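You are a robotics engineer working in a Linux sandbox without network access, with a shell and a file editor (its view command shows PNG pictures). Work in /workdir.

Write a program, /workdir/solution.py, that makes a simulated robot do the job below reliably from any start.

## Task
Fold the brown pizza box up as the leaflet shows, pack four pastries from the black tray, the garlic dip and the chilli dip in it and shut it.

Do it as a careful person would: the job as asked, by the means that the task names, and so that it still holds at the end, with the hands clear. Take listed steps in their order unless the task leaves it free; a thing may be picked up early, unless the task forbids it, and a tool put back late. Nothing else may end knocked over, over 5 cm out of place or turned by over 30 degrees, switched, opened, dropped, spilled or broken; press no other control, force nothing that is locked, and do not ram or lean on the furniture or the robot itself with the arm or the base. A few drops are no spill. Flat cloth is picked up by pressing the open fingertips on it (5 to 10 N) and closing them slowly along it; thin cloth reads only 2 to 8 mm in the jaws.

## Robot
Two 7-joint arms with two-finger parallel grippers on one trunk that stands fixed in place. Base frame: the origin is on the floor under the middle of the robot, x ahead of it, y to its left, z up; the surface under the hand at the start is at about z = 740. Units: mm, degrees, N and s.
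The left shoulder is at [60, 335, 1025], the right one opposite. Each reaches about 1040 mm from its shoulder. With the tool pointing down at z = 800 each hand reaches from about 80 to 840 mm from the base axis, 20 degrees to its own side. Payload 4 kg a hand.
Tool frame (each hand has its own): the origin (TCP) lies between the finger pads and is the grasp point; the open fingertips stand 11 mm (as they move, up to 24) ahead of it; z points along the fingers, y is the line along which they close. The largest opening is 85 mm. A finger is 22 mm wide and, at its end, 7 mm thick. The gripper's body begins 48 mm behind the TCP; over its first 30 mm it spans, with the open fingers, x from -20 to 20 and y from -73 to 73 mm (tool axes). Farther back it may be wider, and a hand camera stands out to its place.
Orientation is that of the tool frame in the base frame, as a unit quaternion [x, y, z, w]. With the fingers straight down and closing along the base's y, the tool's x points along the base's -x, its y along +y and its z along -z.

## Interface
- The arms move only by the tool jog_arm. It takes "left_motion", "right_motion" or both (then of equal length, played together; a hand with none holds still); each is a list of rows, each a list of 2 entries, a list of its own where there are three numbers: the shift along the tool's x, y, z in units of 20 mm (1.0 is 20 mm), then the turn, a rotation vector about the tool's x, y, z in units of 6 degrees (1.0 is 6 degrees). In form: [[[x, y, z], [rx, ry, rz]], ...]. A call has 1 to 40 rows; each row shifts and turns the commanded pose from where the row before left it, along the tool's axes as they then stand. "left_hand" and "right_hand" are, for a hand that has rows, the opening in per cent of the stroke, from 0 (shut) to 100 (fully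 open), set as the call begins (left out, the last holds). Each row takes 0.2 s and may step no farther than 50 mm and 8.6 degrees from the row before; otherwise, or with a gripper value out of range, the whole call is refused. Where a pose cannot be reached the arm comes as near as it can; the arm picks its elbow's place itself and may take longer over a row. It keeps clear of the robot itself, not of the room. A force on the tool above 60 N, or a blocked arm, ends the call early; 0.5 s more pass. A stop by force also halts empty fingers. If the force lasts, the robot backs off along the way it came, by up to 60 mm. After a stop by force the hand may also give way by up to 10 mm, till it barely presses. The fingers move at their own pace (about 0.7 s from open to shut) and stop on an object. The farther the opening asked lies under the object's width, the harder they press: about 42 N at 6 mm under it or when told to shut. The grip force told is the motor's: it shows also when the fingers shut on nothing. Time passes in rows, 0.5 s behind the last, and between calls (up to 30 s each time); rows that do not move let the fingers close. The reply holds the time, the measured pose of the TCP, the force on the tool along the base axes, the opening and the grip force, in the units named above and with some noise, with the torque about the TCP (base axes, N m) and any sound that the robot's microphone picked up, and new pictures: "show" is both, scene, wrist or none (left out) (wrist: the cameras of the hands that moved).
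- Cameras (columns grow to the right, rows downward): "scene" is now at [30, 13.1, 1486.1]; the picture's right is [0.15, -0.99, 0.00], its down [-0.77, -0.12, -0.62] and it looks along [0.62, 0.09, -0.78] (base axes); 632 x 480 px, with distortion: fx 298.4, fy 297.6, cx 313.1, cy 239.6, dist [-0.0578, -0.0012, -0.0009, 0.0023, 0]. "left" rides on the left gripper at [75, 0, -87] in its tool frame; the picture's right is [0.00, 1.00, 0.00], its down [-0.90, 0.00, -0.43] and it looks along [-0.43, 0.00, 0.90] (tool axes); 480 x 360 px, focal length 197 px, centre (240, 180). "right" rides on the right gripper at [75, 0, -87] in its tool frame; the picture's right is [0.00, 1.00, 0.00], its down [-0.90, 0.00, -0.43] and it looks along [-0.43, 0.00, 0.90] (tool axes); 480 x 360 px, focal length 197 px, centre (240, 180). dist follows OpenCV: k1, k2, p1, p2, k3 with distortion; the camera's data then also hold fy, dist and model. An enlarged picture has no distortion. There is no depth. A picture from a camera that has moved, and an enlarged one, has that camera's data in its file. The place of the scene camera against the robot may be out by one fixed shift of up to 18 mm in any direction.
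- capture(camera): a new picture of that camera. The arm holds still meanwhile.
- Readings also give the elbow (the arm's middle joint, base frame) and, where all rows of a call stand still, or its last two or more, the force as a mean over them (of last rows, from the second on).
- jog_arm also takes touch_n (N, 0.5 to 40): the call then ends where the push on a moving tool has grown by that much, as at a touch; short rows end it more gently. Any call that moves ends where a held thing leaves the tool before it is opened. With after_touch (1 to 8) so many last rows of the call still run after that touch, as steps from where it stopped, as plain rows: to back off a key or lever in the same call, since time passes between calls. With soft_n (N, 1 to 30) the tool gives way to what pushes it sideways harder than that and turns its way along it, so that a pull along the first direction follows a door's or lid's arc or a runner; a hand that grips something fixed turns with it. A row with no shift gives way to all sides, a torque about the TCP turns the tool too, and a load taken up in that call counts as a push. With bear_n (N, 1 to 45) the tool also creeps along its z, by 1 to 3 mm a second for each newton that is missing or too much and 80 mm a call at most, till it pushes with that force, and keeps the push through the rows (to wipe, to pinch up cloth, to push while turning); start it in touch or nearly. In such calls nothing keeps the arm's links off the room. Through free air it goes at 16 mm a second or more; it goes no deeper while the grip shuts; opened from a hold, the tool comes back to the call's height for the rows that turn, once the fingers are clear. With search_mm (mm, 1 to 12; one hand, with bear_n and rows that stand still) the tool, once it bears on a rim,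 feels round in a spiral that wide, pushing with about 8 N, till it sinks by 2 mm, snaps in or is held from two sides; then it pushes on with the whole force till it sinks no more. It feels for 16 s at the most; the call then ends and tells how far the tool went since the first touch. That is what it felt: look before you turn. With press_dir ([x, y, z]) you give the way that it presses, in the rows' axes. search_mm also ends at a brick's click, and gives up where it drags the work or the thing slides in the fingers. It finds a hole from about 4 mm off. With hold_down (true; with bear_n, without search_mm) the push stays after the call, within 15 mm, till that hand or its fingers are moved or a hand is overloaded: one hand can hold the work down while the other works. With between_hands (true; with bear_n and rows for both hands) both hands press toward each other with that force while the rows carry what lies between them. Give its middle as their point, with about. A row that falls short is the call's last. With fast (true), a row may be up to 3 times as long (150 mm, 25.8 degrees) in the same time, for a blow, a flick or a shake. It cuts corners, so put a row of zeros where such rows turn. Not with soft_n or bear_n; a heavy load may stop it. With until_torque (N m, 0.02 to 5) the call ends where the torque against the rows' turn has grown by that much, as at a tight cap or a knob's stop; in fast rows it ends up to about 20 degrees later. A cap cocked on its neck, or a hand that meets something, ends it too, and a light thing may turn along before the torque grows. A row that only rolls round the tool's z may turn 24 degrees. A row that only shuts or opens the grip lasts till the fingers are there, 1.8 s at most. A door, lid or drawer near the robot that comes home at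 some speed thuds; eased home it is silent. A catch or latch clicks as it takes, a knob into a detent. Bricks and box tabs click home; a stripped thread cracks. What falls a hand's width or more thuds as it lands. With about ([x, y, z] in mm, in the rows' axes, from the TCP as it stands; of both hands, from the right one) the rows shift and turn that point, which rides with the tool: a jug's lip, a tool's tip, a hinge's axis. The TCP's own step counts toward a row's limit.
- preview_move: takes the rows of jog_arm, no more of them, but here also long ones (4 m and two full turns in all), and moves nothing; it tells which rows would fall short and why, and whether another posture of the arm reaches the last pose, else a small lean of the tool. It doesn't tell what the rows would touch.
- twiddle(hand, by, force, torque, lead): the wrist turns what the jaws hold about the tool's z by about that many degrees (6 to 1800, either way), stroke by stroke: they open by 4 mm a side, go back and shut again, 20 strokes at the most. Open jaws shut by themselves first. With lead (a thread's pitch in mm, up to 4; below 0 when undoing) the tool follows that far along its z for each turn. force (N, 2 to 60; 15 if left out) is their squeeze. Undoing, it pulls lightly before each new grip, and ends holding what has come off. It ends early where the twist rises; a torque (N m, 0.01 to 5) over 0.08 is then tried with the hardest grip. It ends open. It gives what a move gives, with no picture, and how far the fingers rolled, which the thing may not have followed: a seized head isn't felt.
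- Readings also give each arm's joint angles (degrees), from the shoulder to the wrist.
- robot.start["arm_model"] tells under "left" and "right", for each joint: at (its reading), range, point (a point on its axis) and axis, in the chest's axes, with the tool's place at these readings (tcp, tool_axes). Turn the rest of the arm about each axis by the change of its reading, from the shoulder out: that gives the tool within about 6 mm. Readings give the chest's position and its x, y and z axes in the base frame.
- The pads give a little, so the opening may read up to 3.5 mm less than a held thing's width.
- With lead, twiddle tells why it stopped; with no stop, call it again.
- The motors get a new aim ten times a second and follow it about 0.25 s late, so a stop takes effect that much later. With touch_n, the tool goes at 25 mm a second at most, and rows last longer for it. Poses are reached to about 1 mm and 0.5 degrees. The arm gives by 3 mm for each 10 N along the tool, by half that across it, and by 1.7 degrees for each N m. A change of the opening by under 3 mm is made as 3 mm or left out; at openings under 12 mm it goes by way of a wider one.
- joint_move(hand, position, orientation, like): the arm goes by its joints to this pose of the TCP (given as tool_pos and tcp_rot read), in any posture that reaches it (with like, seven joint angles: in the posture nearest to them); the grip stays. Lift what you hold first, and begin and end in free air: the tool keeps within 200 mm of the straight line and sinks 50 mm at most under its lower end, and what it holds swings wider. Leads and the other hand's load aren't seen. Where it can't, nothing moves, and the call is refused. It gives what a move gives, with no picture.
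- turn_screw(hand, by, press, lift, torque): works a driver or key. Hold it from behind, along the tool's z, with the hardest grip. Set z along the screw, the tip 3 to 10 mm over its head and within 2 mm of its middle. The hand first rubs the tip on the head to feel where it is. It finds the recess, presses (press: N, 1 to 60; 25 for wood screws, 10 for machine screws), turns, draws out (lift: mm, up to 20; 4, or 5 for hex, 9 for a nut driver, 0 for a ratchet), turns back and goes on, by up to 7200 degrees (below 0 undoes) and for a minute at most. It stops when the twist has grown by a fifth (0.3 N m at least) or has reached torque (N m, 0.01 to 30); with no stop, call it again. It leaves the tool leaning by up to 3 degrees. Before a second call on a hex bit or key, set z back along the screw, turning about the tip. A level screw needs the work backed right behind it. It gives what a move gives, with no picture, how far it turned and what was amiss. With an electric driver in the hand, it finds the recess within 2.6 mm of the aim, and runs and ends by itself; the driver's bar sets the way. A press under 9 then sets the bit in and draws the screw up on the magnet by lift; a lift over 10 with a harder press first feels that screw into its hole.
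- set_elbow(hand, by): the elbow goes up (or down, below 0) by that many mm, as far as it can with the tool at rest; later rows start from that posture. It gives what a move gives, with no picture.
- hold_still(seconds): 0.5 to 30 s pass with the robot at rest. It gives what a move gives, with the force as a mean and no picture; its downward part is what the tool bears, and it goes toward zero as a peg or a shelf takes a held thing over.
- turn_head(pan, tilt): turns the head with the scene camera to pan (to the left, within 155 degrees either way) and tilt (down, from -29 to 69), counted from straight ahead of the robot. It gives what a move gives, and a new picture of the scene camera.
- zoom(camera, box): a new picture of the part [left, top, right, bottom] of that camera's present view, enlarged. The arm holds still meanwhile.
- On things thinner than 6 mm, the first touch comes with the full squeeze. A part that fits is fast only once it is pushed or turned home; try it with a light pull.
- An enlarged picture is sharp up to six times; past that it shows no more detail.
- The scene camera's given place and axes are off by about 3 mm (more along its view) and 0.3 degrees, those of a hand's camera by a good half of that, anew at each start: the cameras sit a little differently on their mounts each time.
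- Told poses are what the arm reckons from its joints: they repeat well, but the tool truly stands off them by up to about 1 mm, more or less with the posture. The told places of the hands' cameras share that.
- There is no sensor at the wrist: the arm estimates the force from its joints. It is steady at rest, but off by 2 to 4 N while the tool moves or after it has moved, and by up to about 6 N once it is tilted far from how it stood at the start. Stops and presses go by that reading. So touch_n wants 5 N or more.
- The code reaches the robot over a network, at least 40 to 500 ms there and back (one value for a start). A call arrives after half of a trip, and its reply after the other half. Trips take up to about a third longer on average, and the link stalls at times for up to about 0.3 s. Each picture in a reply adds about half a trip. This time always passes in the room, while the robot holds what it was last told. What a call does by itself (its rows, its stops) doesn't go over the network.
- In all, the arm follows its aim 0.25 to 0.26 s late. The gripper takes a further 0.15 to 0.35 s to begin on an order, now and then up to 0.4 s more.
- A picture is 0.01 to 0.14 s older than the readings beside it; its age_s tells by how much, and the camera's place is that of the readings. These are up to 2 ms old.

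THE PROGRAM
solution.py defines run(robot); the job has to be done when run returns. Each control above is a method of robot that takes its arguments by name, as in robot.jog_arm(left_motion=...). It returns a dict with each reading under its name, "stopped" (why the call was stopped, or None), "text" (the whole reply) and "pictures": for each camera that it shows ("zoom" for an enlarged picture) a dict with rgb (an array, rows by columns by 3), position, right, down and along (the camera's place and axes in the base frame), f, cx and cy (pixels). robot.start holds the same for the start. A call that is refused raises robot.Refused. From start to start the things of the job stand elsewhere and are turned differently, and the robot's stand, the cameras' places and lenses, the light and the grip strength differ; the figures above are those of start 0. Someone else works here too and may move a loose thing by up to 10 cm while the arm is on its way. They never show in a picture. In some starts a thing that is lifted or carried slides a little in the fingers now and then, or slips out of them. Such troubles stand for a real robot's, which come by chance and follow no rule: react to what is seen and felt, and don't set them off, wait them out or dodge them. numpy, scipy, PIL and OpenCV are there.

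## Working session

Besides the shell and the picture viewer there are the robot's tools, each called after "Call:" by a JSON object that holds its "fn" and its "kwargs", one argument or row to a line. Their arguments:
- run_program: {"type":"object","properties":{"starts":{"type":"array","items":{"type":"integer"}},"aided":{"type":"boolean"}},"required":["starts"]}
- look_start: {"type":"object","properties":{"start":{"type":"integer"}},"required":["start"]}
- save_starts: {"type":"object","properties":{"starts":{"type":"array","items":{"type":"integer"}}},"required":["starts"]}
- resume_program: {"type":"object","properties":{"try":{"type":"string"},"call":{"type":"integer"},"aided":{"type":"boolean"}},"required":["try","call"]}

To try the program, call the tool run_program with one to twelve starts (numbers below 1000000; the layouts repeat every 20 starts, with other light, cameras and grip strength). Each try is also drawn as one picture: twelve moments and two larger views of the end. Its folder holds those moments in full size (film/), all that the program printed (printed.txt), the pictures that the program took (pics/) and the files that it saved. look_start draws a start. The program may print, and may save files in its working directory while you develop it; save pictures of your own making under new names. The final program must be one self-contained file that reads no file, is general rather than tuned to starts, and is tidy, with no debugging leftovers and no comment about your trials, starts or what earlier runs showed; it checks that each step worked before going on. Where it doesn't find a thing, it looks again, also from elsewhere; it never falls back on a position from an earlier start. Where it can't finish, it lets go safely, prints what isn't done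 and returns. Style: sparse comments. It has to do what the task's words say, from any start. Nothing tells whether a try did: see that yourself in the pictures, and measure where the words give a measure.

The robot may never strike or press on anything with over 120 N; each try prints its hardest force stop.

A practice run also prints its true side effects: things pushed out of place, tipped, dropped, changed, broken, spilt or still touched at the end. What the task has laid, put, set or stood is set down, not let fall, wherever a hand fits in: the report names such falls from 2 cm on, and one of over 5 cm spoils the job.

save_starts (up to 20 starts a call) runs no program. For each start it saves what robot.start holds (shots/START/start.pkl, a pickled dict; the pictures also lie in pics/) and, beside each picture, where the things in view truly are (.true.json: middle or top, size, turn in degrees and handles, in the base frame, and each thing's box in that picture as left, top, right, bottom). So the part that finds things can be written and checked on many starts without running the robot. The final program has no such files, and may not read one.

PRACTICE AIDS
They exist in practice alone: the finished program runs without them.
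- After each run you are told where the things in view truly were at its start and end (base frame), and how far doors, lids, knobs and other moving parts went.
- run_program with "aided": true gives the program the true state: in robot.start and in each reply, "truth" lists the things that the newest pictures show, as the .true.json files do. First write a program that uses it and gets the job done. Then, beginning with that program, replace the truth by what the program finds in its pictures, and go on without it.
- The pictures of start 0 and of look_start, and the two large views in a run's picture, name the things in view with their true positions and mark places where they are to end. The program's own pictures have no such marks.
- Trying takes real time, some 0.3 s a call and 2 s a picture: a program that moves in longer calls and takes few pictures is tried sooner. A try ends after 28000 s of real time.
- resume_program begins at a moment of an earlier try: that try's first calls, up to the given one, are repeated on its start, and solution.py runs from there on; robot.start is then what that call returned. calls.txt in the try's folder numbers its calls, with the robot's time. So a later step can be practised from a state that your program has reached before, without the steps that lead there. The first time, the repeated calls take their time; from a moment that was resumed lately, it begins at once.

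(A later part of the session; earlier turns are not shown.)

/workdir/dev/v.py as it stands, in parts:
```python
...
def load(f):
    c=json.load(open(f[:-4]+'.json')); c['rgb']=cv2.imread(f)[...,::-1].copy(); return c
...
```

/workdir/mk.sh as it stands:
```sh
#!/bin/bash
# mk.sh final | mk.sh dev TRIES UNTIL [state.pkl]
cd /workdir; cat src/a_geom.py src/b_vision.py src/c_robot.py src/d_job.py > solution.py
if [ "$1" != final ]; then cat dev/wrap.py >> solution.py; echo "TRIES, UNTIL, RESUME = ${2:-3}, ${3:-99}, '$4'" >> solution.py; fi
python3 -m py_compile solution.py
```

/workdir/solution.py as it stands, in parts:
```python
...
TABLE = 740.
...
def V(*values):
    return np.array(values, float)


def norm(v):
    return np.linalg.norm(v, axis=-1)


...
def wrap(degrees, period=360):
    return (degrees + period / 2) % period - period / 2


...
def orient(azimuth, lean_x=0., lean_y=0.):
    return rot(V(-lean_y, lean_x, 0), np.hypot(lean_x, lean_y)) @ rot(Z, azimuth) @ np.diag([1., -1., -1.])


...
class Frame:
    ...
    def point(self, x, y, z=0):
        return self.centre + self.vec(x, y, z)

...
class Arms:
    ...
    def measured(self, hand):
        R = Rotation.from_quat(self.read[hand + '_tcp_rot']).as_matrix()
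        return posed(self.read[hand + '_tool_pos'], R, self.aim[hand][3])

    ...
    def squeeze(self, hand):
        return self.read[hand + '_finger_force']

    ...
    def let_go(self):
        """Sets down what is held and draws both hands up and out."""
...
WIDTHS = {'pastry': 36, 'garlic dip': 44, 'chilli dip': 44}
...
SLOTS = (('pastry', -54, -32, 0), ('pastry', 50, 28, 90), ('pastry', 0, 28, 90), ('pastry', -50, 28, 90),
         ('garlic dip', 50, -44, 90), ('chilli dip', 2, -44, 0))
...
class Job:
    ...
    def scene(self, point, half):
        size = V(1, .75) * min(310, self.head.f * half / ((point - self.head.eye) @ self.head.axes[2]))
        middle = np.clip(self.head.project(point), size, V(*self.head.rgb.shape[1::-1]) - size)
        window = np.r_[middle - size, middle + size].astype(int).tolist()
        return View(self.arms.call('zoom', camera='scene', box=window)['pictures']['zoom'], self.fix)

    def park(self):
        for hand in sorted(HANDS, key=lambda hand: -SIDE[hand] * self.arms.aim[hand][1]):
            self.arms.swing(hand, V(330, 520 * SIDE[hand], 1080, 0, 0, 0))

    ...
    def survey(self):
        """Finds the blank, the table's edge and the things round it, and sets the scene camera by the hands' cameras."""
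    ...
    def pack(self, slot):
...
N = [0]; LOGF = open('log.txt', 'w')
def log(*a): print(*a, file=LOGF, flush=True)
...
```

View /tmp/a.png

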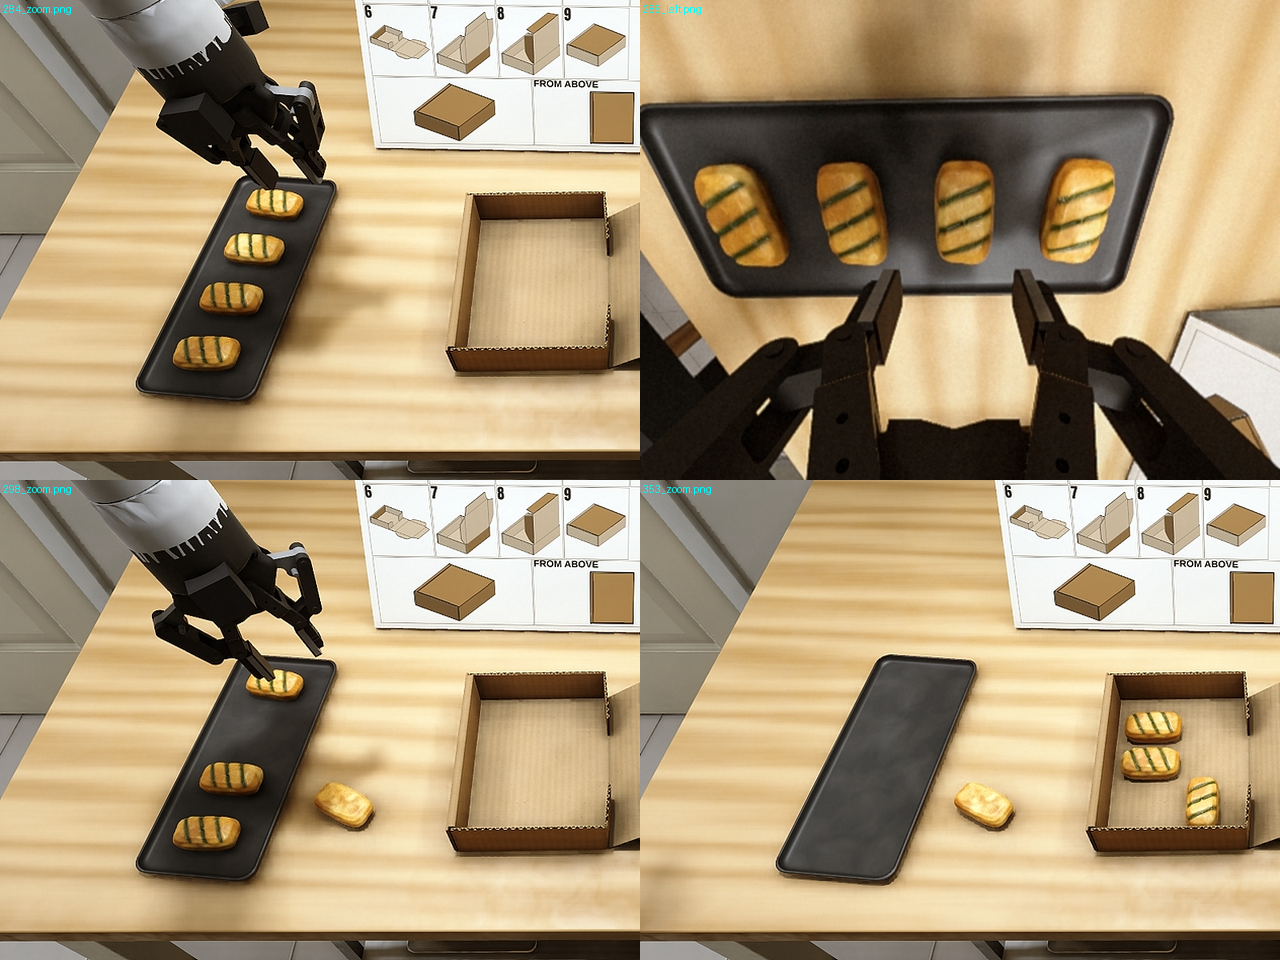

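```bash
cd /workdir
python3 - <<'E'
import json,glob
f=sorted(glob.glob('/workdir/shots/0/pics/*scene*.true.json'))[0]
for t in json.load(open(f)) if isinstance(json.load(open(f)),list) else json.load(open(f))['things']:
    if 'box' not in t['name'] or t['name']=='brown pizza box': print(t)
E
grep -n "pack" runs/037_start31/log.txt | tail -32 | cut -c1-200 | sed -n 1,14p
```

```text
{'name': 'brown pizza box', 'centre': [574.0, 121.0, 741.0], 'size': [203.0, 163.0, 3.0], 'yaw': 174.0, 'tilt': 0, 'foot_top_z': [740.0, 743.0], 'box': [274, 217, 342, 279]}
{'name': 'pastry', 'centre': [723.0, 478.0, 755.0], 'size': [66.0, 36.0, 23.0], 'yaw': 80.0, 'tilt': 0, 'foot_top_z': [744.0, 767.0], 'box': [207, 192, 226, 204]}
{'name': 'pastry', 'centre': [587.0, 491.0, 755.0], 'size': [66.0, 36.0, 23.0], 'yaw': 86.0, 'tilt': 0, 'foot_top_z': [744.0, 767.0], 'box': [187, 220, 208, 232]}
{'name': 'pastry', 'centre': [655.0, 485.0, 755.0], 'size': [66.0, 36.0, 23.0], 'yaw': 83.0, 'tilt': 0, 'foot_top_z': [744.0, 767.0], 'box': [197, 206, 217, 217]}
{'name': 'pastry', 'centre': [519.0, 498.0, 755.0], 'size': [66.0, 36.0, 23.0], 'yaw': 89.0, 'tilt': 0, 'foot_top_z': [744.0, 767.0], 'box': [177, 236, 198, 248]}
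{'name': 'garlic dip', 'centre': [555.0, -332.0, 756.0], 'size': [44.0, 44.0, 25.0], 'yaw': 104.0, 'tilt': 0, 'foot_top_z': [744.0, 769.0], 'box': [455, 259, 473, 275]}
{'name': 'chilli dip', 'centre': [642.0, -311.0, 756.0], 'size': [44.0, 44.0, 25.0], 'yaw': 104.0, 'tilt': 0, 'foot_top_z': [744.0, 769.0], 'box': [445, 235, 461, 250]}
{'name': 'black tray', 'centre': [621.0, 488.0, 745.0], 'size': [130.0, 300.0, 11.0], 'yaw': 85.0, 'tilt': 0, 'foot_top_z': [740.0, 751.0], 'box': [164, 187, 238, 260]}
357:#293 t=687 zoom pack:1296>seek:1187>scene:666 
358:#294 t=692 jog_arm pack:1300>travel:1281 l p=[558.8 368.3 890.   89.8   0.    0. ] lag=[-0.4  0.7 -0.2] F=[-1.1 -0.3  1.2] w=43.3 g=0.0 
359:#295 t=696 jog_arm pack:1301>take:1230>travel:1281 r p=[ 498.4 -473.5  820.    89.8    0.     0. ] lag=[ 0.1 -0.3 -1.2] F=[ 0.5 -1.4 -0.3] w=62.3 g=0.1 
360:#296 t=697 jog_arm pack:1301>take:1248>grip_lightly:1206 r p=[ 498.5 -458.5  820.    89.8    0.     0. ] lag=[ 0.  -0.5 -1.2] F=[-0.6 -1.  -1. ] w=62.3 g=0.1 
361:#297 t=699 jog_arm pack:1301>take:1248>grip_lightly:1207 r p=[ 498.5 -458.5  775.    89.8   -0.     0. ] lag=[ 0.2  0.1 -1.5] F=[ 0.2 -0.8  0.2] w=62.3 g=0.2 
362:#298 t=701 jog_arm pack:1301>take:1248>grip_lightly:1209 r p=[ 498.5 -458.5  775.    89.8   -0.     0. ] lag=[ 0.1 -0.1 -1. ] F=[ 0.  -1.   0.6] w=43.3 g=3.0 
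363:#299 t=702 jog_arm pack:1308 r p=[ 498.5 -458.5  811.    89.8    0.     0. ] lag=[ 0.3 -0.6 -0.7] F=[-0.8 -1.9 -1.7] w=43.3 g=4.7 
364:#300 t=708 jog_arm pack:1309>travel:1281 r p=[608.6 -75.9 840.   89.8   0.    0. ] lag=[-1.2 -0.4  1.2] F=[-0.5 -0.9 -0.4] w=43.3 g=5.1 
365:#301 t=709 jog_arm pack:1310>hover:769 r p=[608.6 -75.9 840.   89.8   0.    0. ] lag=[-1.  -0.6  0.8] F=[-1.1 -0.6 -0.6] w=43.3 g=4.6 
366:#302 t=709 zoom pack:1310>hover:770>locate:1419>locate:722>scene:666 
368:#303 t=711 jog_arm pack:1314 r p=[609.  -76.  834.   89.7   0.    0. ] lag=[-1.2 -0.1  0.6] F=[-0.3 -0.6 -0.6] w=43.3 g=4.9 
369:#304 t=712 jog_arm pack:1315>set_down:1216 r p=[609.  -76.  782.   89.7   0.    0. ] lag=[-1.9 -0.3  0.4] F=[-0.1 -1.3 -0.2] w=43.3 g=4.9 
370:#305 t=714 jog_arm pack:1315>set_down:1218 r p=[609.  -76.  774.   89.7   0.    0. ] lag=[-1.5  0.4  0.5] F=[-0.1 -1.8  0.1] w=43.3 g=4.2 
371:#306 t=715 jog_arm pack:1315>set_down:1219 r p=[609.  -76.  774.   89.7   0.    0. ] lag=[-1.5  0.3  0.7] F=[-0.1 -1.8  0.4] w=51.3 g=0.1 
```

```bash
cd /workdir && cat > dev/q1.py <<'E'

def things(job, kind):
    return [t for t in job.arms.read.get('truth') or [] if t['name'] == kind]
def run(robot):
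    job = Job(robot); job.survey()
    job.angles = {'back': 37, 'flap': 55, 'far wing': 95, 'near wing': 95}
    def loc(unsure=()):
        job.view = job.scene(job.box.point(0, -70), 310)
        for h in job.arms.taken_at:
            m = job.arms.measured(h); R = orient(*m[3:])
            t = min((t for k in WIDTHS for t in things(job, k)), key=lambda t: norm(t['centre'] - m[:3]), default=None)
            if t:
                d = R.T @ (t['centre'] - m[:3]); log('HELD', t['name'], d, 'yaw', wrap(t['yaw'] - m[3], 180), 'tilt', t['tilt'], 'g', job.arms.squeeze(h))
        return 0
    job.locate = loc
    for slot in SLOTS:
        try:
            job.pack(slot)
        except Trouble as e:
            log('TROUBLE', e); print('#', N[0], slot[0], str(e)[:60])
            job.arms.let_go(); job.park()
            for y in (300, 0, -300): job.scene(V(500, y, TABLE), 330)
            job.packed.append(slot)
E
./mk.sh dev 1 && cat dev/q1.py >> solution.py
```

```text
(no output)
```

Call:
{"fn": "run_program", "kwargs": {
  "starts": [100,101,102,103,104,105,106,107],
  "aided": true
}}

```text
start 100: the program ran to its end; ended at 182 s after 106 calls; force stops 0; side effects: pz dip1 broken; picture: runs/038_start100/film.png
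truly, at the start (base frame, mm): brown pizza box middle [574.0, 121.0, 741.0], turned 174.0 degrees; pastry middle [722.0, 479.0, 755.0], turned 80.0 degrees; brown pizza box inside top [573.0, 120.0, 743.0], turned 174.0 degrees; pastry middle [587.0, 491.0, 755.0], turned 86.0 degrees; pastry middle [655.0, 485.0, 755.0], turned 83.0 degrees; pastry middle [519.0, 498.0, 755.0], turned 89.0 degrees; garlic dip middle [555.0, -332.0, 756.0], turned 104.0 degrees; chilli dip middle [643.0, -310.0, 756.0], turned 104.0 degrees; black tray middle [621.0, 488.0, 745.0], turned 85.0 degrees; brown pizza box right lid wing middle [436.0, -79.0, 741.0], turned to 0.0 degrees (shut 90.0, open 0.0); brown pizza box lid middle [553.0, -87.0, 741.0], turned to 0.0 degrees (shut 90.0, open 0.0); brown pizza box right back ear middle [437.0, 28.0, 741.0], turned to 0.0 degrees (shut 90.0, open 0.0); brown pizza box lid flap middle [543.0, -184.0, 741.0], turned to 0.0 degrees (shut 90.0, open 0.0); brown pizza box back wall middle [563.0, 14.0, 741.0], turned to -0.0 degrees (shut 90.0, open 0.0); brown pizza box inner wall middle [590.0, 285.0, 741.0], turned to -0.0 degrees (shut 90.0, open 0.0); brown pizza box right front ear middle [458.0, 241.0, 741.0], turned to -0.0 degrees (shut 90.0, open 0.0)
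truly, at the end (base frame, mm): brown pizza box middle [574.0, 121.0, 741.0], turned 174.0 degrees; pastry middle [519.0, 92.0, 754.0], turned 174.0 degrees; brown pizza box inside top [573.0, 120.0, 743.0], turned 174.0 degrees; pastry middle [577.0, 147.0, 754.0], turned 84.0 degrees; pastry middle [526.0, 151.0, 754.0], turned 84.0 degrees; pastry middle [519.0, 498.0, 755.0], turned 89.0 degrees; garlic dip middle [620.0, 69.0, 755.0], turned 104.0 degrees; chilli dip middle [572.0, 75.0, 755.0], turned 104.0 degrees; brown pizza box back wall middle [563.0, 14.0, 741.0], turned to 0.0 degrees (shut 90.0, open 0.0); black tray middle [621.0, 488.0, 745.0], turned 85.0 degrees; brown pizza box left side middle [700.0, 109.0, 741.0], turned to 0.0 degrees (shut 90.0, open 0.0); brown pizza box left back ear middle [689.0, 2.0, 742.0], turned to 0.0 degrees (shut 90.0, open 0.0); brown pizza box right side middle [447.0, 134.0, 741.0], turned to 0.0 degrees (shut 90.0, open 0.0); brown pizza box right back ear middle [437.0, 28.0, 741.0], turned to 0.0 degrees (shut 90.0, open 0.0); brown pizza box front wall middle [584.0, 228.0, 741.0], turned to -0.0 degrees (shut 90.0, open 0.0); brown pizza box lid middle [553.0, -87.0, 741.0], turned to -0.0 degrees (shut 90.0, open 0.0)
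truly, parts that move: brown pizza box right lid wing turns from 90 (shut) to 0 (open) degrees: 0 at the start, 0 to 0 on the way, 0 at the end; brown pizza box lid turns from 90 (shut) to 0 (open) degrees: 0 at the start, 0 to 0 on the way, -0 at the end; brown pizza box right back ear turns from 90 (shut) to 0 (open) degrees: 0 at the start, 0 to 0 on the way, 0 at the end; brown pizza box lid flap turns from 90 (shut) to 0 (open) degrees: 0 at the start, 0 to 0 on the way, -0 at the end; brown pizza box back wall turns from 90 (shut) to 0 (open) degrees: -0 at the start, -0 to -0 on the way, 0 at the end; brown pizza box inner wall turns from 90 (shut) to 0 (open) degrees: -0 at the start, -0 to -0 on the way, -0 at the end; brown pizza box right front ear turns from 90 (shut) to 0 (open) degrees: -0 at the start, -0 to -0 on the way, 0 at the end; brown pizza box left lid wing turns from 90 (shut) to 0 (open) degrees: 0 at the start, 0 to 0 on the way, 0 at the end
# 35 pastry stopped in row 2 (left hand): the held thing left the tool;

start 101: the program ran to its end; ended at 183 s after 105 calls; force stops 0; side effects: none; picture: runs/038_start101/film.png
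truly, at the start (base frame, mm): brown pizza box middle [455.0, -43.0, 741.0], turned -179.0 degrees; pastry middle [435.0, 349.0, 755.0], turned -111.0 degrees; brown pizza box inside top [455.0, -45.0, 743.0], turned -179.0 degrees; pastry middle [631.0, 294.0, 755.0], turned -102.0 degrees; pastry middle [566.0, 312.0, 755.0], turned -105.0 degrees; pastry middle [500.0, 330.0, 755.0], turned -108.0 degrees; garlic dip middle [498.0, -478.0, 756.0], turned 131.0 degrees; chilli dip middle [566.0, -419.0, 756.0], turned 131.0 degrees; brown pizza box back wall middle [457.0, -151.0, 741.0], turned to -0.0 degrees (shut 90.0, open 0.0); brown pizza box left back ear middle [584.0, -149.0, 741.0], turned to 0.0 degrees (shut 90.0, open 0.0); brown pizza box left lid wing middle [574.0, -254.0, 741.0], turned to 0.0 degrees (shut 90.0, open 0.0); brown pizza box lid middle [458.0, -253.0, 741.0], turned to 0.0 degrees (shut 90.0, open 0.0); brown pizza box left side middle [583.0, -42.0, 741.0], turned to 0.0 degrees (shut 90.0, open 0.0); box leaflet middle [742.0, -74.0, 873.0], turned -84.0 degrees; brown pizza box right back ear middle [330.0, -151.0, 741.0], turned to 0.0 degrees (shut 90.0, open 0.0); brown pizza box lid flap middle [459.0, -350.0, 741.0], turned to 0.0 degrees (shut 90.0, open 0.0)
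truly, at the end (base frame, mm): brown pizza box middle [455.0, -43.0, 741.0], turned -179.0 degrees; pastry middle [401.0, -75.0, 754.0], turned -180.0 degrees; brown pizza box inside top [455.0, -45.0, 743.0], turned -179.0 degrees; pastry middle [506.0, -14.0, 754.0], turned -90.0 degrees; pastry middle [456.0, -15.0, 754.0], turned -88.0 degrees; pastry middle [406.0, -16.0, 754.0], turned -90.0 degrees; garlic dip middle [505.0, -90.0, 755.0], turned 131.0 degrees; chilli dip middle [453.0, -88.0, 755.0], turned 131.0 degrees; brown pizza box back wall middle [457.0, -151.0, 741.0], turned to 0.0 degrees (shut 90.0, open 0.0); brown pizza box left side middle [583.0, -42.0, 741.0], turned to 0.0 degrees (shut 90.0, open 0.0); black tray middle [533.0, 321.0, 745.0], turned -106.0 degrees; brown pizza box right side middle [328.0, -45.0, 741.0], turned to 0.0 degrees (shut 90.0, open 0.0); brown pizza box left back ear middle [584.0, -149.0, 741.0], turned to 0.0 degrees (shut 90.0, open 0.0); brown pizza box right back ear middle [330.0, -151.0, 741.0], turned to 0.0 degrees (shut 90.0, open 0.0); brown pizza box front wall middle [454.0, 64.0, 741.0], turned to 0.0 degrees (shut 90.0, open 0.0); brown pizza box lid middle [458.0, -253.0, 741.0], turned to -0.0 degrees (shut 90.0, open 0.0)
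truly, parts that move: brown pizza box back wall turns from 90 (shut) to 0 (open) degrees: -0 at the start, -0 to -0 on the way, 0 at the end; brown pizza box left back ear turns from 90 (shut) to 0 (open) degrees: 0 at the start, 0 to 0 on the way, 0 at the end; brown pizza box left lid wing turns from 90 (shut) to 0 (open) degrees: 0 at the start, 0 to 0 on the way, 0 at the end; brown pizza box lid turns from 90 (shut) to 0 (open) degrees: 0 at the start, 0 to 0 on the way, -0 at the end; brown pizza box left side turns from 90 (shut) to 0 (open) degrees: 0 at the start, 0 to 0 on the way, 0 at the end; brown pizza box right back ear turns from 90 (shut) to 0 (open) degrees: 0 at the start, 0 to 0 on the way, 0 at the end; brown pizza box lid flap turns from 90 (shut) to 0 (open) degrees: 0 at the start, 0 to 0 on the way, -0 at the end; brown pizza box right lid wing turns from 90 (shut) to 0 (open) degrees: 0 at the start, 0 to 0 on the way, 0 at the end

start 102: the program ran to its end; ended at 210 s after 109 calls; force stops 0; side effects: none; picture: runs/038_start102/film.png
truly, at the start (base frame, mm): brown pizza box middle [448.0, -27.0, 741.0], turned -180.0 degrees; pastry middle [636.0, 313.0, 755.0], turned -76.0 degrees; brown pizza box inside top [448.0, -28.0, 743.0], turned -180.0 degrees; pastry middle [569.0, 300.0, 755.0], turned -79.0 degrees; pastry middle [502.0, 288.0, 755.0], turned -82.0 degrees; pastry middle [435.0, 276.0, 755.0], turned -85.0 degrees; garlic dip middle [561.0, -423.0, 756.0], turned 97.0 degrees; chilli dip middle [650.0, -411.0, 756.0], turned 97.0 degrees; black tray middle [535.0, 294.0, 745.0], turned -80.0 degrees; brown pizza box left back ear middle [576.0, -133.0, 741.0], turned to 0.0 degrees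 (shut 90.0, open 0.0); brown pizza box back wall middle [449.0, -134.0, 741.0], turned to -0.0 degrees (shut 90.0, open 0.0); brown pizza box left lid wing middle [566.0, -239.0, 741.0], turned to 0.0 degrees (shut 90.0, open 0.0); brown pizza box lid middle [449.0, -236.0, 741.0], turned to 0.0 degrees (shut 90.0, open 0.0); brown pizza box inner wall middle [448.0, 138.0, 741.0], turned to -0.0 degrees (shut 90.0, open 0.0); brown pizza box left side middle [576.0, -26.0, 741.0], turned to 0.0 degrees (shut 90.0, open 0.0); brown pizza box left front ear middle [575.0, 81.0, 741.0], turned to -0.0 degrees (shut 90.0, open 0.0)
truly, at the end (base frame, mm): brown pizza box middle [448.0, -27.0, 741.0], turned -180.0 degrees; pastry middle [392.0, -58.0, 754.0], turned -1.0 degrees; brown pizza box inside top [448.0, -28.0, 743.0], turned -180.0 degrees; pastry middle [500.0, 2.0, 754.0], turned -90.0 degrees; pastry middle [449.0, 1.0, 754.0], turned -90.0 degrees; pastry middle [398.0, 0.0, 754.0], turned -91.0 degrees; garlic dip middle [559.0, -423.0, 756.0], turned 98.0 degrees; chilli dip middle [449.0, -71.0, 755.0], turned 98.0 degrees; brown pizza box back wall middle [449.0, -134.0, 741.0], turned to 0.0 degrees (shut 90.0, open 0.0); brown pizza box left side middle [576.0, -26.0, 741.0], turned to 0.0 degrees (shut 90.0, open 0.0); brown pizza box right side middle [321.0, -27.0, 741.0], turned to 0.0 degrees (shut 90.0, open 0.0); brown pizza box left back ear middle [576.0, -133.0, 741.0], turned to 0.0 degrees (shut 90.0, open 0.0); brown pizza box right back ear middle [322.0, -134.0, 741.0], turned to 0.0 degrees (shut 90.0, open 0.0); brown pizza box front wall middle [448.0, 81.0, 741.0], turned to 0.0 degrees (shut 90.0, open 0.0); brown pizza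 box lid middle [449.0, -236.0, 741.0], turned to -0.0 degrees (shut 90.0, open 0.0); brown pizza box wall top middle [448.0, 109.0, 741.0], turned to -0.0 degrees (shut 90.0, open 0.0)
truly, parts that move: brown pizza box left back ear turns from 90 (shut) to 0 (open) degrees: 0 at the start, 0 to 0 on the way, 0 at the end; brown pizza box back wall turns from 90 (shut) to 0 (open) degrees: -0 at the start, -0 to -0 on the way, 0 at the end; brown pizza box left lid wing turns from 90 (shut) to 0 (open) degrees: 0 at the start, 0 to 0 on the way, 0 at the end; brown pizza box lid turns from 90 (shut) to 0 (open) degrees: 0 at the start, 0 to 0 on the way, -0 at the end; brown pizza box inner wall turns from 90 (shut) to 0 (open) degrees: -0 at the start, -0 to -0 on the way, -0 at the end; brown pizza box left side turns from 90 (shut) to 0 (open) degrees: 0 at the start, 0 to 0 on the way, 0 at the end; brown pizza box left front ear turns from 90 (shut) to 0 (open) degrees: -0 at the start, -0 to -0 on the way, 0 at the end; brown pizza box lid flap turns from 90 (shut) to 0 (open) degrees: 0 at the start, 0 to 0 on the way, -0 at the end
# 85 garlic dip stopped in row 2 (right hand): the held thing left the tool;

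start 103: the program ran to its end; ended at 223 s after 106 calls; force stops 0; side effects: none; picture: runs/038_start103/film.png
truly, at the start (base frame, mm): brown pizza box middle [456.0, 93.0, 741.0], turned 152.0 degrees; pastry middle [604.0, 424.0, 755.0], turned 80.0 degrees; brown pizza box inside top [455.0, 91.0, 743.0], turned 152.0 degrees; pastry middle [536.0, 430.0, 755.0], turned 83.0 degrees; pastry middle [469.0, 437.0, 755.0], turned 86.0 degrees; pastry middle [401.0, 443.0, 755.0], turned 89.0 degrees; garlic dip middle [578.0, -416.0, 756.0], turned 177.0 degrees; chilli dip middle [582.0, -326.0, 756.0], turned 177.0 degrees; black tray middle [503.0, 433.0, 745.0], turned 85.0 degrees; brown pizza box left back ear middle [518.0, -61.0, 741.0], turned to 0.0 degrees (shut 90.0, open 0.0); brown pizza box back wall middle [405.0, -2.0, 741.0], turned to -0.0 degrees (shut 90.0, open 0.0); brown pizza box left lid wing middle [459.0, -149.0, 741.0], turned to 0.0 degrees (shut 90.0, open 0.0); brown pizza box inner wall middle [533.0, 238.0, 741.0], turned to -0.0 degrees (shut 90.0, open 0.0); brown pizza box lid middle [357.0, -92.0, 741.0], turned to -0.0 degrees (shut 90.0, open 0.0); brown pizza box wall top middle [520.0, 213.0, 741.0], turned to -0.0 degrees (shut 90.0, open 0.0); brown pizza box right front ear middle [394.0, 247.0, 741.0], turned to -0.0 degrees (shut 90.0, open 0.0)
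truly, at the end (base frame, mm): brown pizza box middle [456.0, 93.0, 741.0], turned 152.0 degrees; pastry middle [393.0, 91.0, 754.0], turned 152.0 degrees; brown pizza box inside top [455.0, 91.0, 743.0], turned 152.0 degrees; pastry middle [513.0, 93.0, 754.0], turned 62.0 degrees; pastry middle [470.0, 117.0, 754.0], turned 62.0 degrees; pastry middle [423.0, 139.0, 754.0], turned 61.0 degrees; garlic dip middle [477.0, 29.0, 755.0], turned 178.0 degrees; chilli dip middle [433.0, 54.0, 755.0], turned 178.0 degrees; brown pizza box back wall middle [405.0, -2.0, 741.0], turned to 0.0 degrees (shut 90.0, open 0.0); black tray middle [503.0, 433.0, 745.0], turned 85.0 degrees; brown pizza box left side middle [568.0, 33.0, 741.0], turned to 0.0 degrees (shut 90.0, open 0.0); brown pizza box right side middle [343.0, 153.0, 741.0], turned to 0.0 degrees (shut 90.0, open 0.0); brown pizza box left back ear middle [518.0, -61.0, 741.0], turned to 0.0 degrees (shut 90.0, open 0.0); brown pizza box right back ear middle [293.0, 58.0, 741.0], turned to 0.0 degrees (shut 90.0, open 0.0); brown pizza box front wall middle [506.0, 188.0, 741.0], turned to 0.0 degrees (shut 90.0, open 0.0); brown pizza box lid middle [357.0, -92.0, 741.0], turned to -0.0 degrees (shut 90.0, open 0.0)
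truly, parts that move: brown pizza box left back ear turns from 90 (shut) to 0 (open) degrees: 0 at the start, 0 to 0 on the way, 0 at the end; brown pizza box back wall turns from 90 (shut) to 0 (open) degrees: -0 at the start, -0 to -0 on the way, 0 at the end; brown pizza box left lid wing turns from 90 (shut) to 0 (open) degrees: 0 at the start, 0 to 0 on the way, 0 at the end; brown pizza box inner wall turns from 90 (shut) to 0 (open) degrees: -0 at the start, -0 to -0 on the way, -0 at the end; brown pizza box lid turns from 90 (shut) to 0 (open) degrees: -0 at the start, -0 to -0 on the way, -0 at the end; brown pizza box wall top turns from 90 (shut) to 0 (open) degrees: -0 at the start, -0 to -0 on the way, -0 at the end; brown pizza box right front ear turns from 90 (shut) to 0 (open) degrees: -0 at the start, -0 to -0 on the way, 0 at the end; brown pizza box left side turns from 90 (shut) to 0 (open) degrees: 0 at the start, 0 to 0 on the way, 0 at the end

start 104: the program ran to its end; ended at 205 s after 106 calls; force stops 0; side effects: none; picture: runs/038_start104/film.png
truly, at the start (base frame, mm): brown pizza box middle [380.0, 108.0, 741.0], turned 177.0 degrees; pastry middle [428.0, 487.0, 755.0], turned 165.0 degrees; brown pizza box inside top [380.0, 106.0, 743.0], turned 177.0 degrees; pastry middle [443.0, 554.0, 755.0], turned 162.0 degrees; pastry middle [413.0, 421.0, 755.0], turned 168.0 degrees; pastry middle [398.0, 355.0, 755.0], turned 171.0 degrees; garlic dip middle [468.0, -323.0, 756.0], turned -17.0 degrees; chilli dip middle [442.0, -410.0, 756.0], turned -17.0 degrees; black tray middle [421.0, 454.0, 745.0], turned 167.0 degrees; brown pizza box inner wall middle [387.0, 272.0, 741.0], turned to -0.0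 degrees (shut 90.0, open 0.0); brown pizza box back wall middle [375.0, 1.0, 741.0], turned to -0.0 degrees (shut 90.0, open 0.0); brown pizza box wall top middle [386.0, 244.0, 741.0], turned to -0.0 degrees (shut 90.0, open 0.0); brown pizza box lid middle [370.0, -101.0, 741.0], turned to 0.0 degrees (shut 90.0, open 0.0); brown pizza box left front ear middle [511.0, 209.0, 741.0], turned to -0.0 degrees (shut 90.0, open 0.0); brown pizza box left back ear middle [502.0, -5.0, 741.0], turned to 0.0 degrees (shut 90.0, open 0.0); brown pizza box right back ear middle [248.0, 7.0, 741.0], turned to 0.0 degrees (shut 90.0, open 0.0)
truly, at the end (base frame, mm): brown pizza box middle [380.0, 108.0, 741.0], turned 177.0 degrees; pastry middle [324.0, 78.0, 754.0], turned 178.0 degrees; brown pizza box inside top [380.0, 106.0, 743.0], turned 177.0 degrees; pastry middle [433.0, 134.0, 754.0], turned -92.0 degrees; pastry middle [383.0, 136.0, 754.0], turned -92.0 degrees; pastry middle [331.0, 138.0, 754.0], turned -91.0 degrees; garlic dip middle [425.0, 60.0, 755.0], turned -16.0 degrees; chilli dip middle [378.0, 65.0, 755.0], turned -17.0 degrees; brown pizza box back wall middle [375.0, 1.0, 741.0], turned to 0.0 degrees (shut 90.0, open 0.0); black tray middle [421.0, 454.0, 745.0], turned 167.0 degrees; brown pizza box left side middle [507.0, 102.0, 741.0], turned to 0.0 degrees (shut 90.0, open 0.0); brown pizza box right side middle [253.0, 113.0, 741.0], turned to 0.0 degrees (shut 90.0, open 0.0); brown pizza box left back ear middle [502.0, -5.0, 742.0], turned to 0.0 degrees (shut 90.0, open 0.0); brown pizza box right back ear middle [248.0, 7.0, 742.0], turned to 0.0 degrees (shut 90.0, open 0.0); brown pizza box front wall middle [384.0, 215.0, 741.0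], turned to 0.0 degrees (shut 90.0, open 0.0); brown pizza box lid middle [370.0, -101.0, 741.0], turned to -0.0 degrees (shut 90.0, open 0.0)
truly, parts that move: brown pizza box inner wall turns from 90 (shut) to 0 (open) degrees: -0 at the start, -0 to -0 on the way, -0 at the end; brown pizza box back wall turns from 90 (shut) to 0 (open) degrees: -0 at the start, -0 to -0 on the way, 0 at the end; brown pizza box wall top turns from 90 (shut) to 0 (open) degrees: -0 at the start, -0 to -0 on the way, -0 at the end; brown pizza box lid turns from 90 (shut) to 0 (open) degrees: 0 at the start, 0 to 0 on the way, -0 at the end; brown pizza box left front ear turns from 90 (shut) to 0 (open) degrees: -0 at the start, -0 to -0 on the way, 0 at the end; brown pizza box left back ear turns from 90 (shut) to 0 (open) degrees: 0 at the start, 0 to 0 on the way, 0 at the end; brown pizza box right back ear turns from 90 (shut) to 0 (open) degrees: 0 at the start, 0 to 0 on the way, 0 at the end; brown pizza box left lid wing turns from 90 (shut) to 0 (open) degrees: 0 at the start, 0 to 0 on the way, 0 at the end

start 105: the program ran to its end; ended at 192 s after 105 calls; force stops 0; side effects: none; picture: runs/038_start105/film.png
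truly, at the start (base frame, mm): brown pizza box middle [531.0, 106.0, 741.0], turned 179.0 degrees; pastry middle [530.0, 489.0, 755.0], turned -123.0 degrees; brown pizza box inside top [531.0, 104.0, 743.0], turned 179.0 degrees; pastry middle [590.0, 458.0, 755.0], turned -120.0 degrees; pastry middle [710.0, 395.0, 755.0], turned -114.0 degrees; pastry middle [650.0, 426.0, 755.0], turned -117.0 degrees; garlic dip middle [652.0, -370.0, 756.0], turned -105.0 degrees; chilli dip middle [565.0, -347.0, 756.0], turned -105.0 degrees; brown pizza box inner wall middle [534.0, 271.0, 741.0], turned to -0.0 degrees (shut 90.0, open 0.0); brown pizza box right front ear middle [406.0, 216.0, 741.0], turned to -0.0 degrees (shut 90.0, open 0.0); brown pizza box right back ear middle [402.0, 2.0, 741.0], turned to 0.0 degrees (shut 90.0, open 0.0); brown pizza box wall top middle [533.0, 242.0, 741.0], turned to -0.0 degrees (shut 90.0, open 0.0); brown pizza box right lid wing middle [411.0, -104.0, 741.0], turned to 0.0 degrees (shut 90.0, open 0.0); brown pizza box front wall middle [533.0, 213.0, 741.0], turned to -0.0 degrees (shut 90.0, open 0.0); brown pizza box right side middle [404.0, 108.0, 741.0], turned to 0.0 degrees (shut 90.0, open 0.0); brown pizza box back wall middle [529.0, -1.0, 741.0], turned to -0.0 degrees (shut 90.0, open 0.0)
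truly, at the end (base frame, mm): brown pizza box middle [531.0, 106.0, 741.0], turned 179.0 degrees; pastry middle [474.0, 75.0, 754.0], turned 178.0 degrees; brown pizza box inside top [531.0, 104.0, 743.0], turned 179.0 degrees; pastry middle [583.0, 132.0, 754.0], turned -92.0 degrees; pastry middle [531.0, 134.0, 754.0], turned -93.0 degrees; pastry middle [529.0, 489.0, 755.0], turned -122.0 degrees; garlic dip middle [581.0, 60.0, 755.0], turned -104.0 degrees; chilli dip middle [531.0, 62.0, 755.0], turned -105.0 degrees; brown pizza box back wall middle [529.0, -1.0, 741.0], turned to 0.0 degrees (shut 90.0, open 0.0); brown pizza box left side middle [658.0, 104.0, 741.0], turned to 0.0 degrees (shut 90.0, open 0.0); brown pizza box right side middle [404.0, 108.0, 741.0], turned to 0.0 degrees (shut 90.0, open 0.0); brown pizza box left back ear middle [656.0, -3.0, 742.0], turned to 0.0 degrees (shut 90.0, open 0.0); brown pizza box right back ear middle [402.0, 2.0, 741.0], turned to 0.0 degrees (shut 90.0, open 0.0); brown pizza box front wall middle [533.0, 213.0, 741.0], turned to -0.0 degrees (shut 90.0, open 0.0); brown pizza box lid middle [527.0, -103.0, 741.0], turned to -0.0 degrees (shut 90.0, open 0.0); brown pizza box wall top middle [533.0, 242.0, 741.0], turned to -0.0 degrees (shut 90.0, open 0.0)
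truly, parts that move: brown pizza box inner wall turns from 90 (shut) to 0 (open) degrees: -0 at the start, -0 to -0 on the way, -0 at the end; brown pizza box right front ear turns from 90 (shut) to 0 (open) degrees: -0 at the start, -0 to -0 on the way, 0 at the end; brown pizza box right back ear turns from 90 (shut) to 0 (open) degrees: 0 at the start, 0 to 0 on the way, 0 at the end; brown pizza box wall top turns from 90 (shut) to 0 (open) degrees: -0 at the start, -0 to -0 on the way, -0 at the end; brown pizza box right lid wing turns from 90 (shut) to 0 (open) degrees: 0 at the start, 0 to 0 on the way, 0 at the end; brown pizza box front wall turns from 90 (shut) to 0 (open) degrees: -0 at the start, -0 to -0 on the way, -0 at the end; brown pizza box right side turns from 90 (shut) to 0 (open) degrees: 0 at the start, 0 to 0 on the way, 0 at the end; brown pizza box back wall turns from 90 (shut) to 0 (open) degrees: -0 at the start, -0 to -0 on the way, 0 at the end
# 65 pastry stopped in row 2 (left hand): the held thing left the tool;

start 106: the program ran to its end; ended at 189 s after 107 calls; force stops 0; side effects: pz dip0 was dropped, not set down; garlic dip was let fall 16 cm into its place; picture: runs/038_start106/film.png
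truly, at the start (base frame, mm): brown pizza box middle [531.0, 15.0, 741.0], turned -168.0 degrees; pastry middle [595.0, 335.0, 755.0], turned 61.0 degrees; brown pizza box inside top [531.0, 14.0, 743.0], turned -168.0 degrees; pastry middle [534.0, 366.0, 755.0], turned 64.0 degrees; pastry middle [474.0, 397.0, 755.0], turned 67.0 degrees; pastry middle [655.0, 304.0, 755.0], turned 58.0 degrees; garlic dip middle [607.0, -493.0, 756.0], turned -136.0 degrees; chilli dip middle [544.0, -428.0, 756.0], turned -136.0 degrees; brown pizza box lid middle [573.0, -190.0, 741.0], turned to 0.0 degrees (shut 90.0, open 0.0); brown pizza box back wall middle [553.0, -90.0, 741.0], turned to -0.0 degrees (shut 90.0, open 0.0); brown pizza box right lid wing middle [459.0, -216.0, 741.0], turned to 0.0 degrees (shut 90.0, open 0.0); brown pizza box inner wall middle [498.0, 176.0, 741.0], turned to -0.0 degrees (shut 90.0, open 0.0); black tray middle [564.0, 350.0, 745.0], turned 63.0 degrees; brown pizza box right back ear middle [428.0, -115.0, 741.0], turned to 0.0 degrees (shut 90.0, open 0.0); brown pizza box wall top middle [504.0, 149.0, 741.0], turned to -0.0 degrees (shut 90.0, open 0.0); brown pizza box lid flap middle [593.0, -285.0, 741.0], turned to 0.0 degrees (shut 90.0, open 0.0)
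truly, at the end (base frame, mm): brown pizza box middle [531.0, 15.0, 741.0], turned -168.0 degrees; pastry middle [484.0, -28.0, 754.0], turned 12.0 degrees; brown pizza box inside top [531.0, 14.0, 743.0], turned -168.0 degrees; pastry middle [577.0, 51.0, 754.0], turned 102.0 degrees; pastry middle [527.0, 41.0, 754.0], turned 102.0 degrees; pastry middle [477.0, 31.0, 754.0], turned 101.0 degrees; garlic dip middle [596.0, -156.0, 756.0], turned -146.0 degrees; chilli dip middle [540.0, -28.0, 755.0], turned -140.0 degrees; brown pizza box back wall middle [553.0, -90.0, 742.0], turned to 0.0 degrees (shut 90.0, open 0.0); brown pizza box left side middle [656.0, 41.0, 742.0], turned to 0.0 degrees (shut 90.0, open 0.0); brown pizza box right side middle [406.0, -10.0, 742.0], turned to 0.0 degrees (shut 90.0, open 0.0); brown pizza box left back ear middle [677.0, -64.0, 742.0], turned to 0.0 degrees (shut 90.0, open 0.0); brown pizza box right back ear middle [428.0, -115.0, 742.0], turned to 0.0 degrees (shut 90.0, open 0.0); brown pizza box front wall middle [509.0, 120.0, 742.0], turned to 0.0 degrees (shut 90.0, open 0.0); brown pizza box lid middle [573.0, -190.0, 742.0], turned to -0.0 degrees (shut 90.0, open 0.0); brown pizza box wall top middle [504.0, 149.0, 742.0], turned to -0.0 degrees (shut 90.0, open 0.0)
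truly, parts that move: brown pizza box lid turns from 90 (shut) to 0 (open) degrees: 0 at the start, 0 to 0 on the way, -0 at the end; brown pizza box back wall turns from 90 (shut) to 0 (open) degrees: -0 at the start, -0 to -0 on the way, 0 at the end; brown pizza box right lid wing turns from 90 (shut) to 0 (open) degrees: 0 at the start, 0 to 0 on the way, 0 at the end; brown pizza box inner wall turns from 90 (shut) to 0 (open) degrees: -0 at the start, -0 to -0 on the way, -0 at the end; brown pizza box right back ear turns from 90 (shut) to 0 (open) degrees: 0 at the start, 0 to 0 on the way, 0 at the end; brown pizza box wall top turns from 90 (shut) to 0 (open) degrees: -0 at the start, -0 to -0 on the way, -0 at the end; brown pizza box lid flap turns from 90 (shut) to 0 (open) degrees: 0 at the start, 0 to 0 on the way, 0 at the end; brown pizza box left lid wing turns from 90 (shut) to 0 (open) degrees: 0 at the start, 0 to 0 on the way, 0 at the end
# 81 garlic dip stopped in row 22 (right hand): the held thing left the tool

start 107: the program ran to its end; ended at 204 s after 107 calls; force stops 0; side effects: none; picture: runs/038_start107/film.png
truly, at the start (base frame, mm): brown pizza box middle [550.0, 150.0, 741.0], turned -171.0 degrees; pastry middle [637.0, 494.0, 755.0], turned -68.0 degrees; brown pizza box inside top [550.0, 148.0, 743.0], turned -171.0 degrees; pastry middle [508.0, 453.0, 755.0], turned -74.0 degrees; pastry middle [443.0, 432.0, 755.0], turned -77.0 degrees; pastry middle [572.0, 473.0, 755.0], turned -71.0 degrees; garlic dip middle [603.0, -270.0, 756.0], turned 2.0 degrees; chilli dip middle [607.0, -360.0, 756.0], turned 2.0 degrees; brown pizza box right back ear middle [441.0, 25.0, 741.0], turned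 to 0.0 degrees (shut 90.0, open 0.0); brown pizza box right lid wing middle [467.0, -78.0, 741.0], turned to 0.0 degrees (shut 90.0, open 0.0); black tray middle [540.0, 463.0, 745.0], turned -72.0 degrees; brown pizza box right side middle [425.0, 130.0, 741.0], turned to 0.0 degrees (shut 90.0, open 0.0); brown pizza box inner wall middle [525.0, 312.0, 741.0], turned to -0.0 degrees (shut 90.0, open 0.0); brown pizza box wall top middle [529.0, 284.0, 741.0], turned to -0.0 degrees (shut 90.0, open 0.0); brown pizza box lid middle [582.0, -57.0, 741.0], turned to 0.0 degrees (shut 90.0, open 0.0); brown pizza box back wall middle [567.0, 44.0, 741.0], turned to -0.0 degrees (shut 90.0, open 0.0)
truly, at the end (base frame, mm): brown pizza box middle [550.0, 150.0, 741.0], turned -171.0 degrees; pastry middle [500.0, 110.0, 754.0], turned 8.0 degrees; brown pizza box inside top [550.0, 148.0, 743.0], turned -171.0 degrees; pastry middle [598.0, 186.0, 754.0], turned -82.0 degrees; pastry middle [547.0, 178.0, 754.0], turned -82.0 degrees; pastry middle [497.0, 171.0, 754.0], turned -82.0 degrees; garlic dip middle [605.0, 103.0, 755.0], turned 1.0 degrees; chilli dip middle [558.0, 105.0, 755.0], turned 2.0 degrees; brown pizza box back wall middle [567.0, 44.0, 741.0], turned to 0.0 degrees (shut 90.0, open 0.0); brown pizza box left side middle [676.0, 169.0, 741.0], turned to 0.0 degrees (shut 90.0, open 0.0); brown pizza box right side middle [425.0, 131.0, 741.0], turned to 0.0 degrees (shut 90.0, open 0.0); brown pizza box left back ear middle [692.0, 64.0, 741.0], turned to 0.0 degrees (shut 90.0, open 0.0); brown pizza box right back ear middle [441.0, 25.0, 741.0], turned to 0.0 degrees (shut 90.0, open 0.0); brown pizza box front wall middle [534.0, 256.0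, 741.0], turned to 0.0 degrees (shut 90.0, open 0.0); brown pizza box lid middle [582.0, -57.0, 741.0], turned to -0.0 degrees (shut 90.0, open 0.0); brown pizza box wall top middle [529.0, 284.0, 741.0], turned to -0.0 degrees (shut 90.0, open 0.0)
truly, parts that move: brown pizza box right back ear turns from 90 (shut) to 0 (open) degrees: 0 at the start, 0 to 0 on the way, 0 at the end; brown pizza box right lid wing turns from 90 (shut) to 0 (open) degrees: 0 at the start, 0 to 0 on the way, 0 at the end; brown pizza box right side turns from 90 (shut) to 0 (open) degrees: 0 at the start, 0 to 0 on the way, 0 at the end; brown pizza box inner wall turns from 90 (shut) to 0 (open) degrees: -0 at the start, -0 to -0 on the way, -0 at the end; brown pizza box wall top turns from 90 (shut) to 0 (open) degrees: -0 at the start, -0 to -0 on the way, -0 at the end; brown pizza box lid turns from 90 (shut) to 0 (open) degrees: 0 at the start, 0 to 0 on the way, -0 at the end; brown pizza box back wall turns from 90 (shut) to 0 (open) degrees: -0 at the start, -0 to -0 on the way, 0 at the end; brown pizza box lid flap turns from 90 (shut) to 0 (open) degrees: 0 at the start, 0 to 0 on the way, -0 at the end
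# 83 garlic dip a pose was out of reach
```

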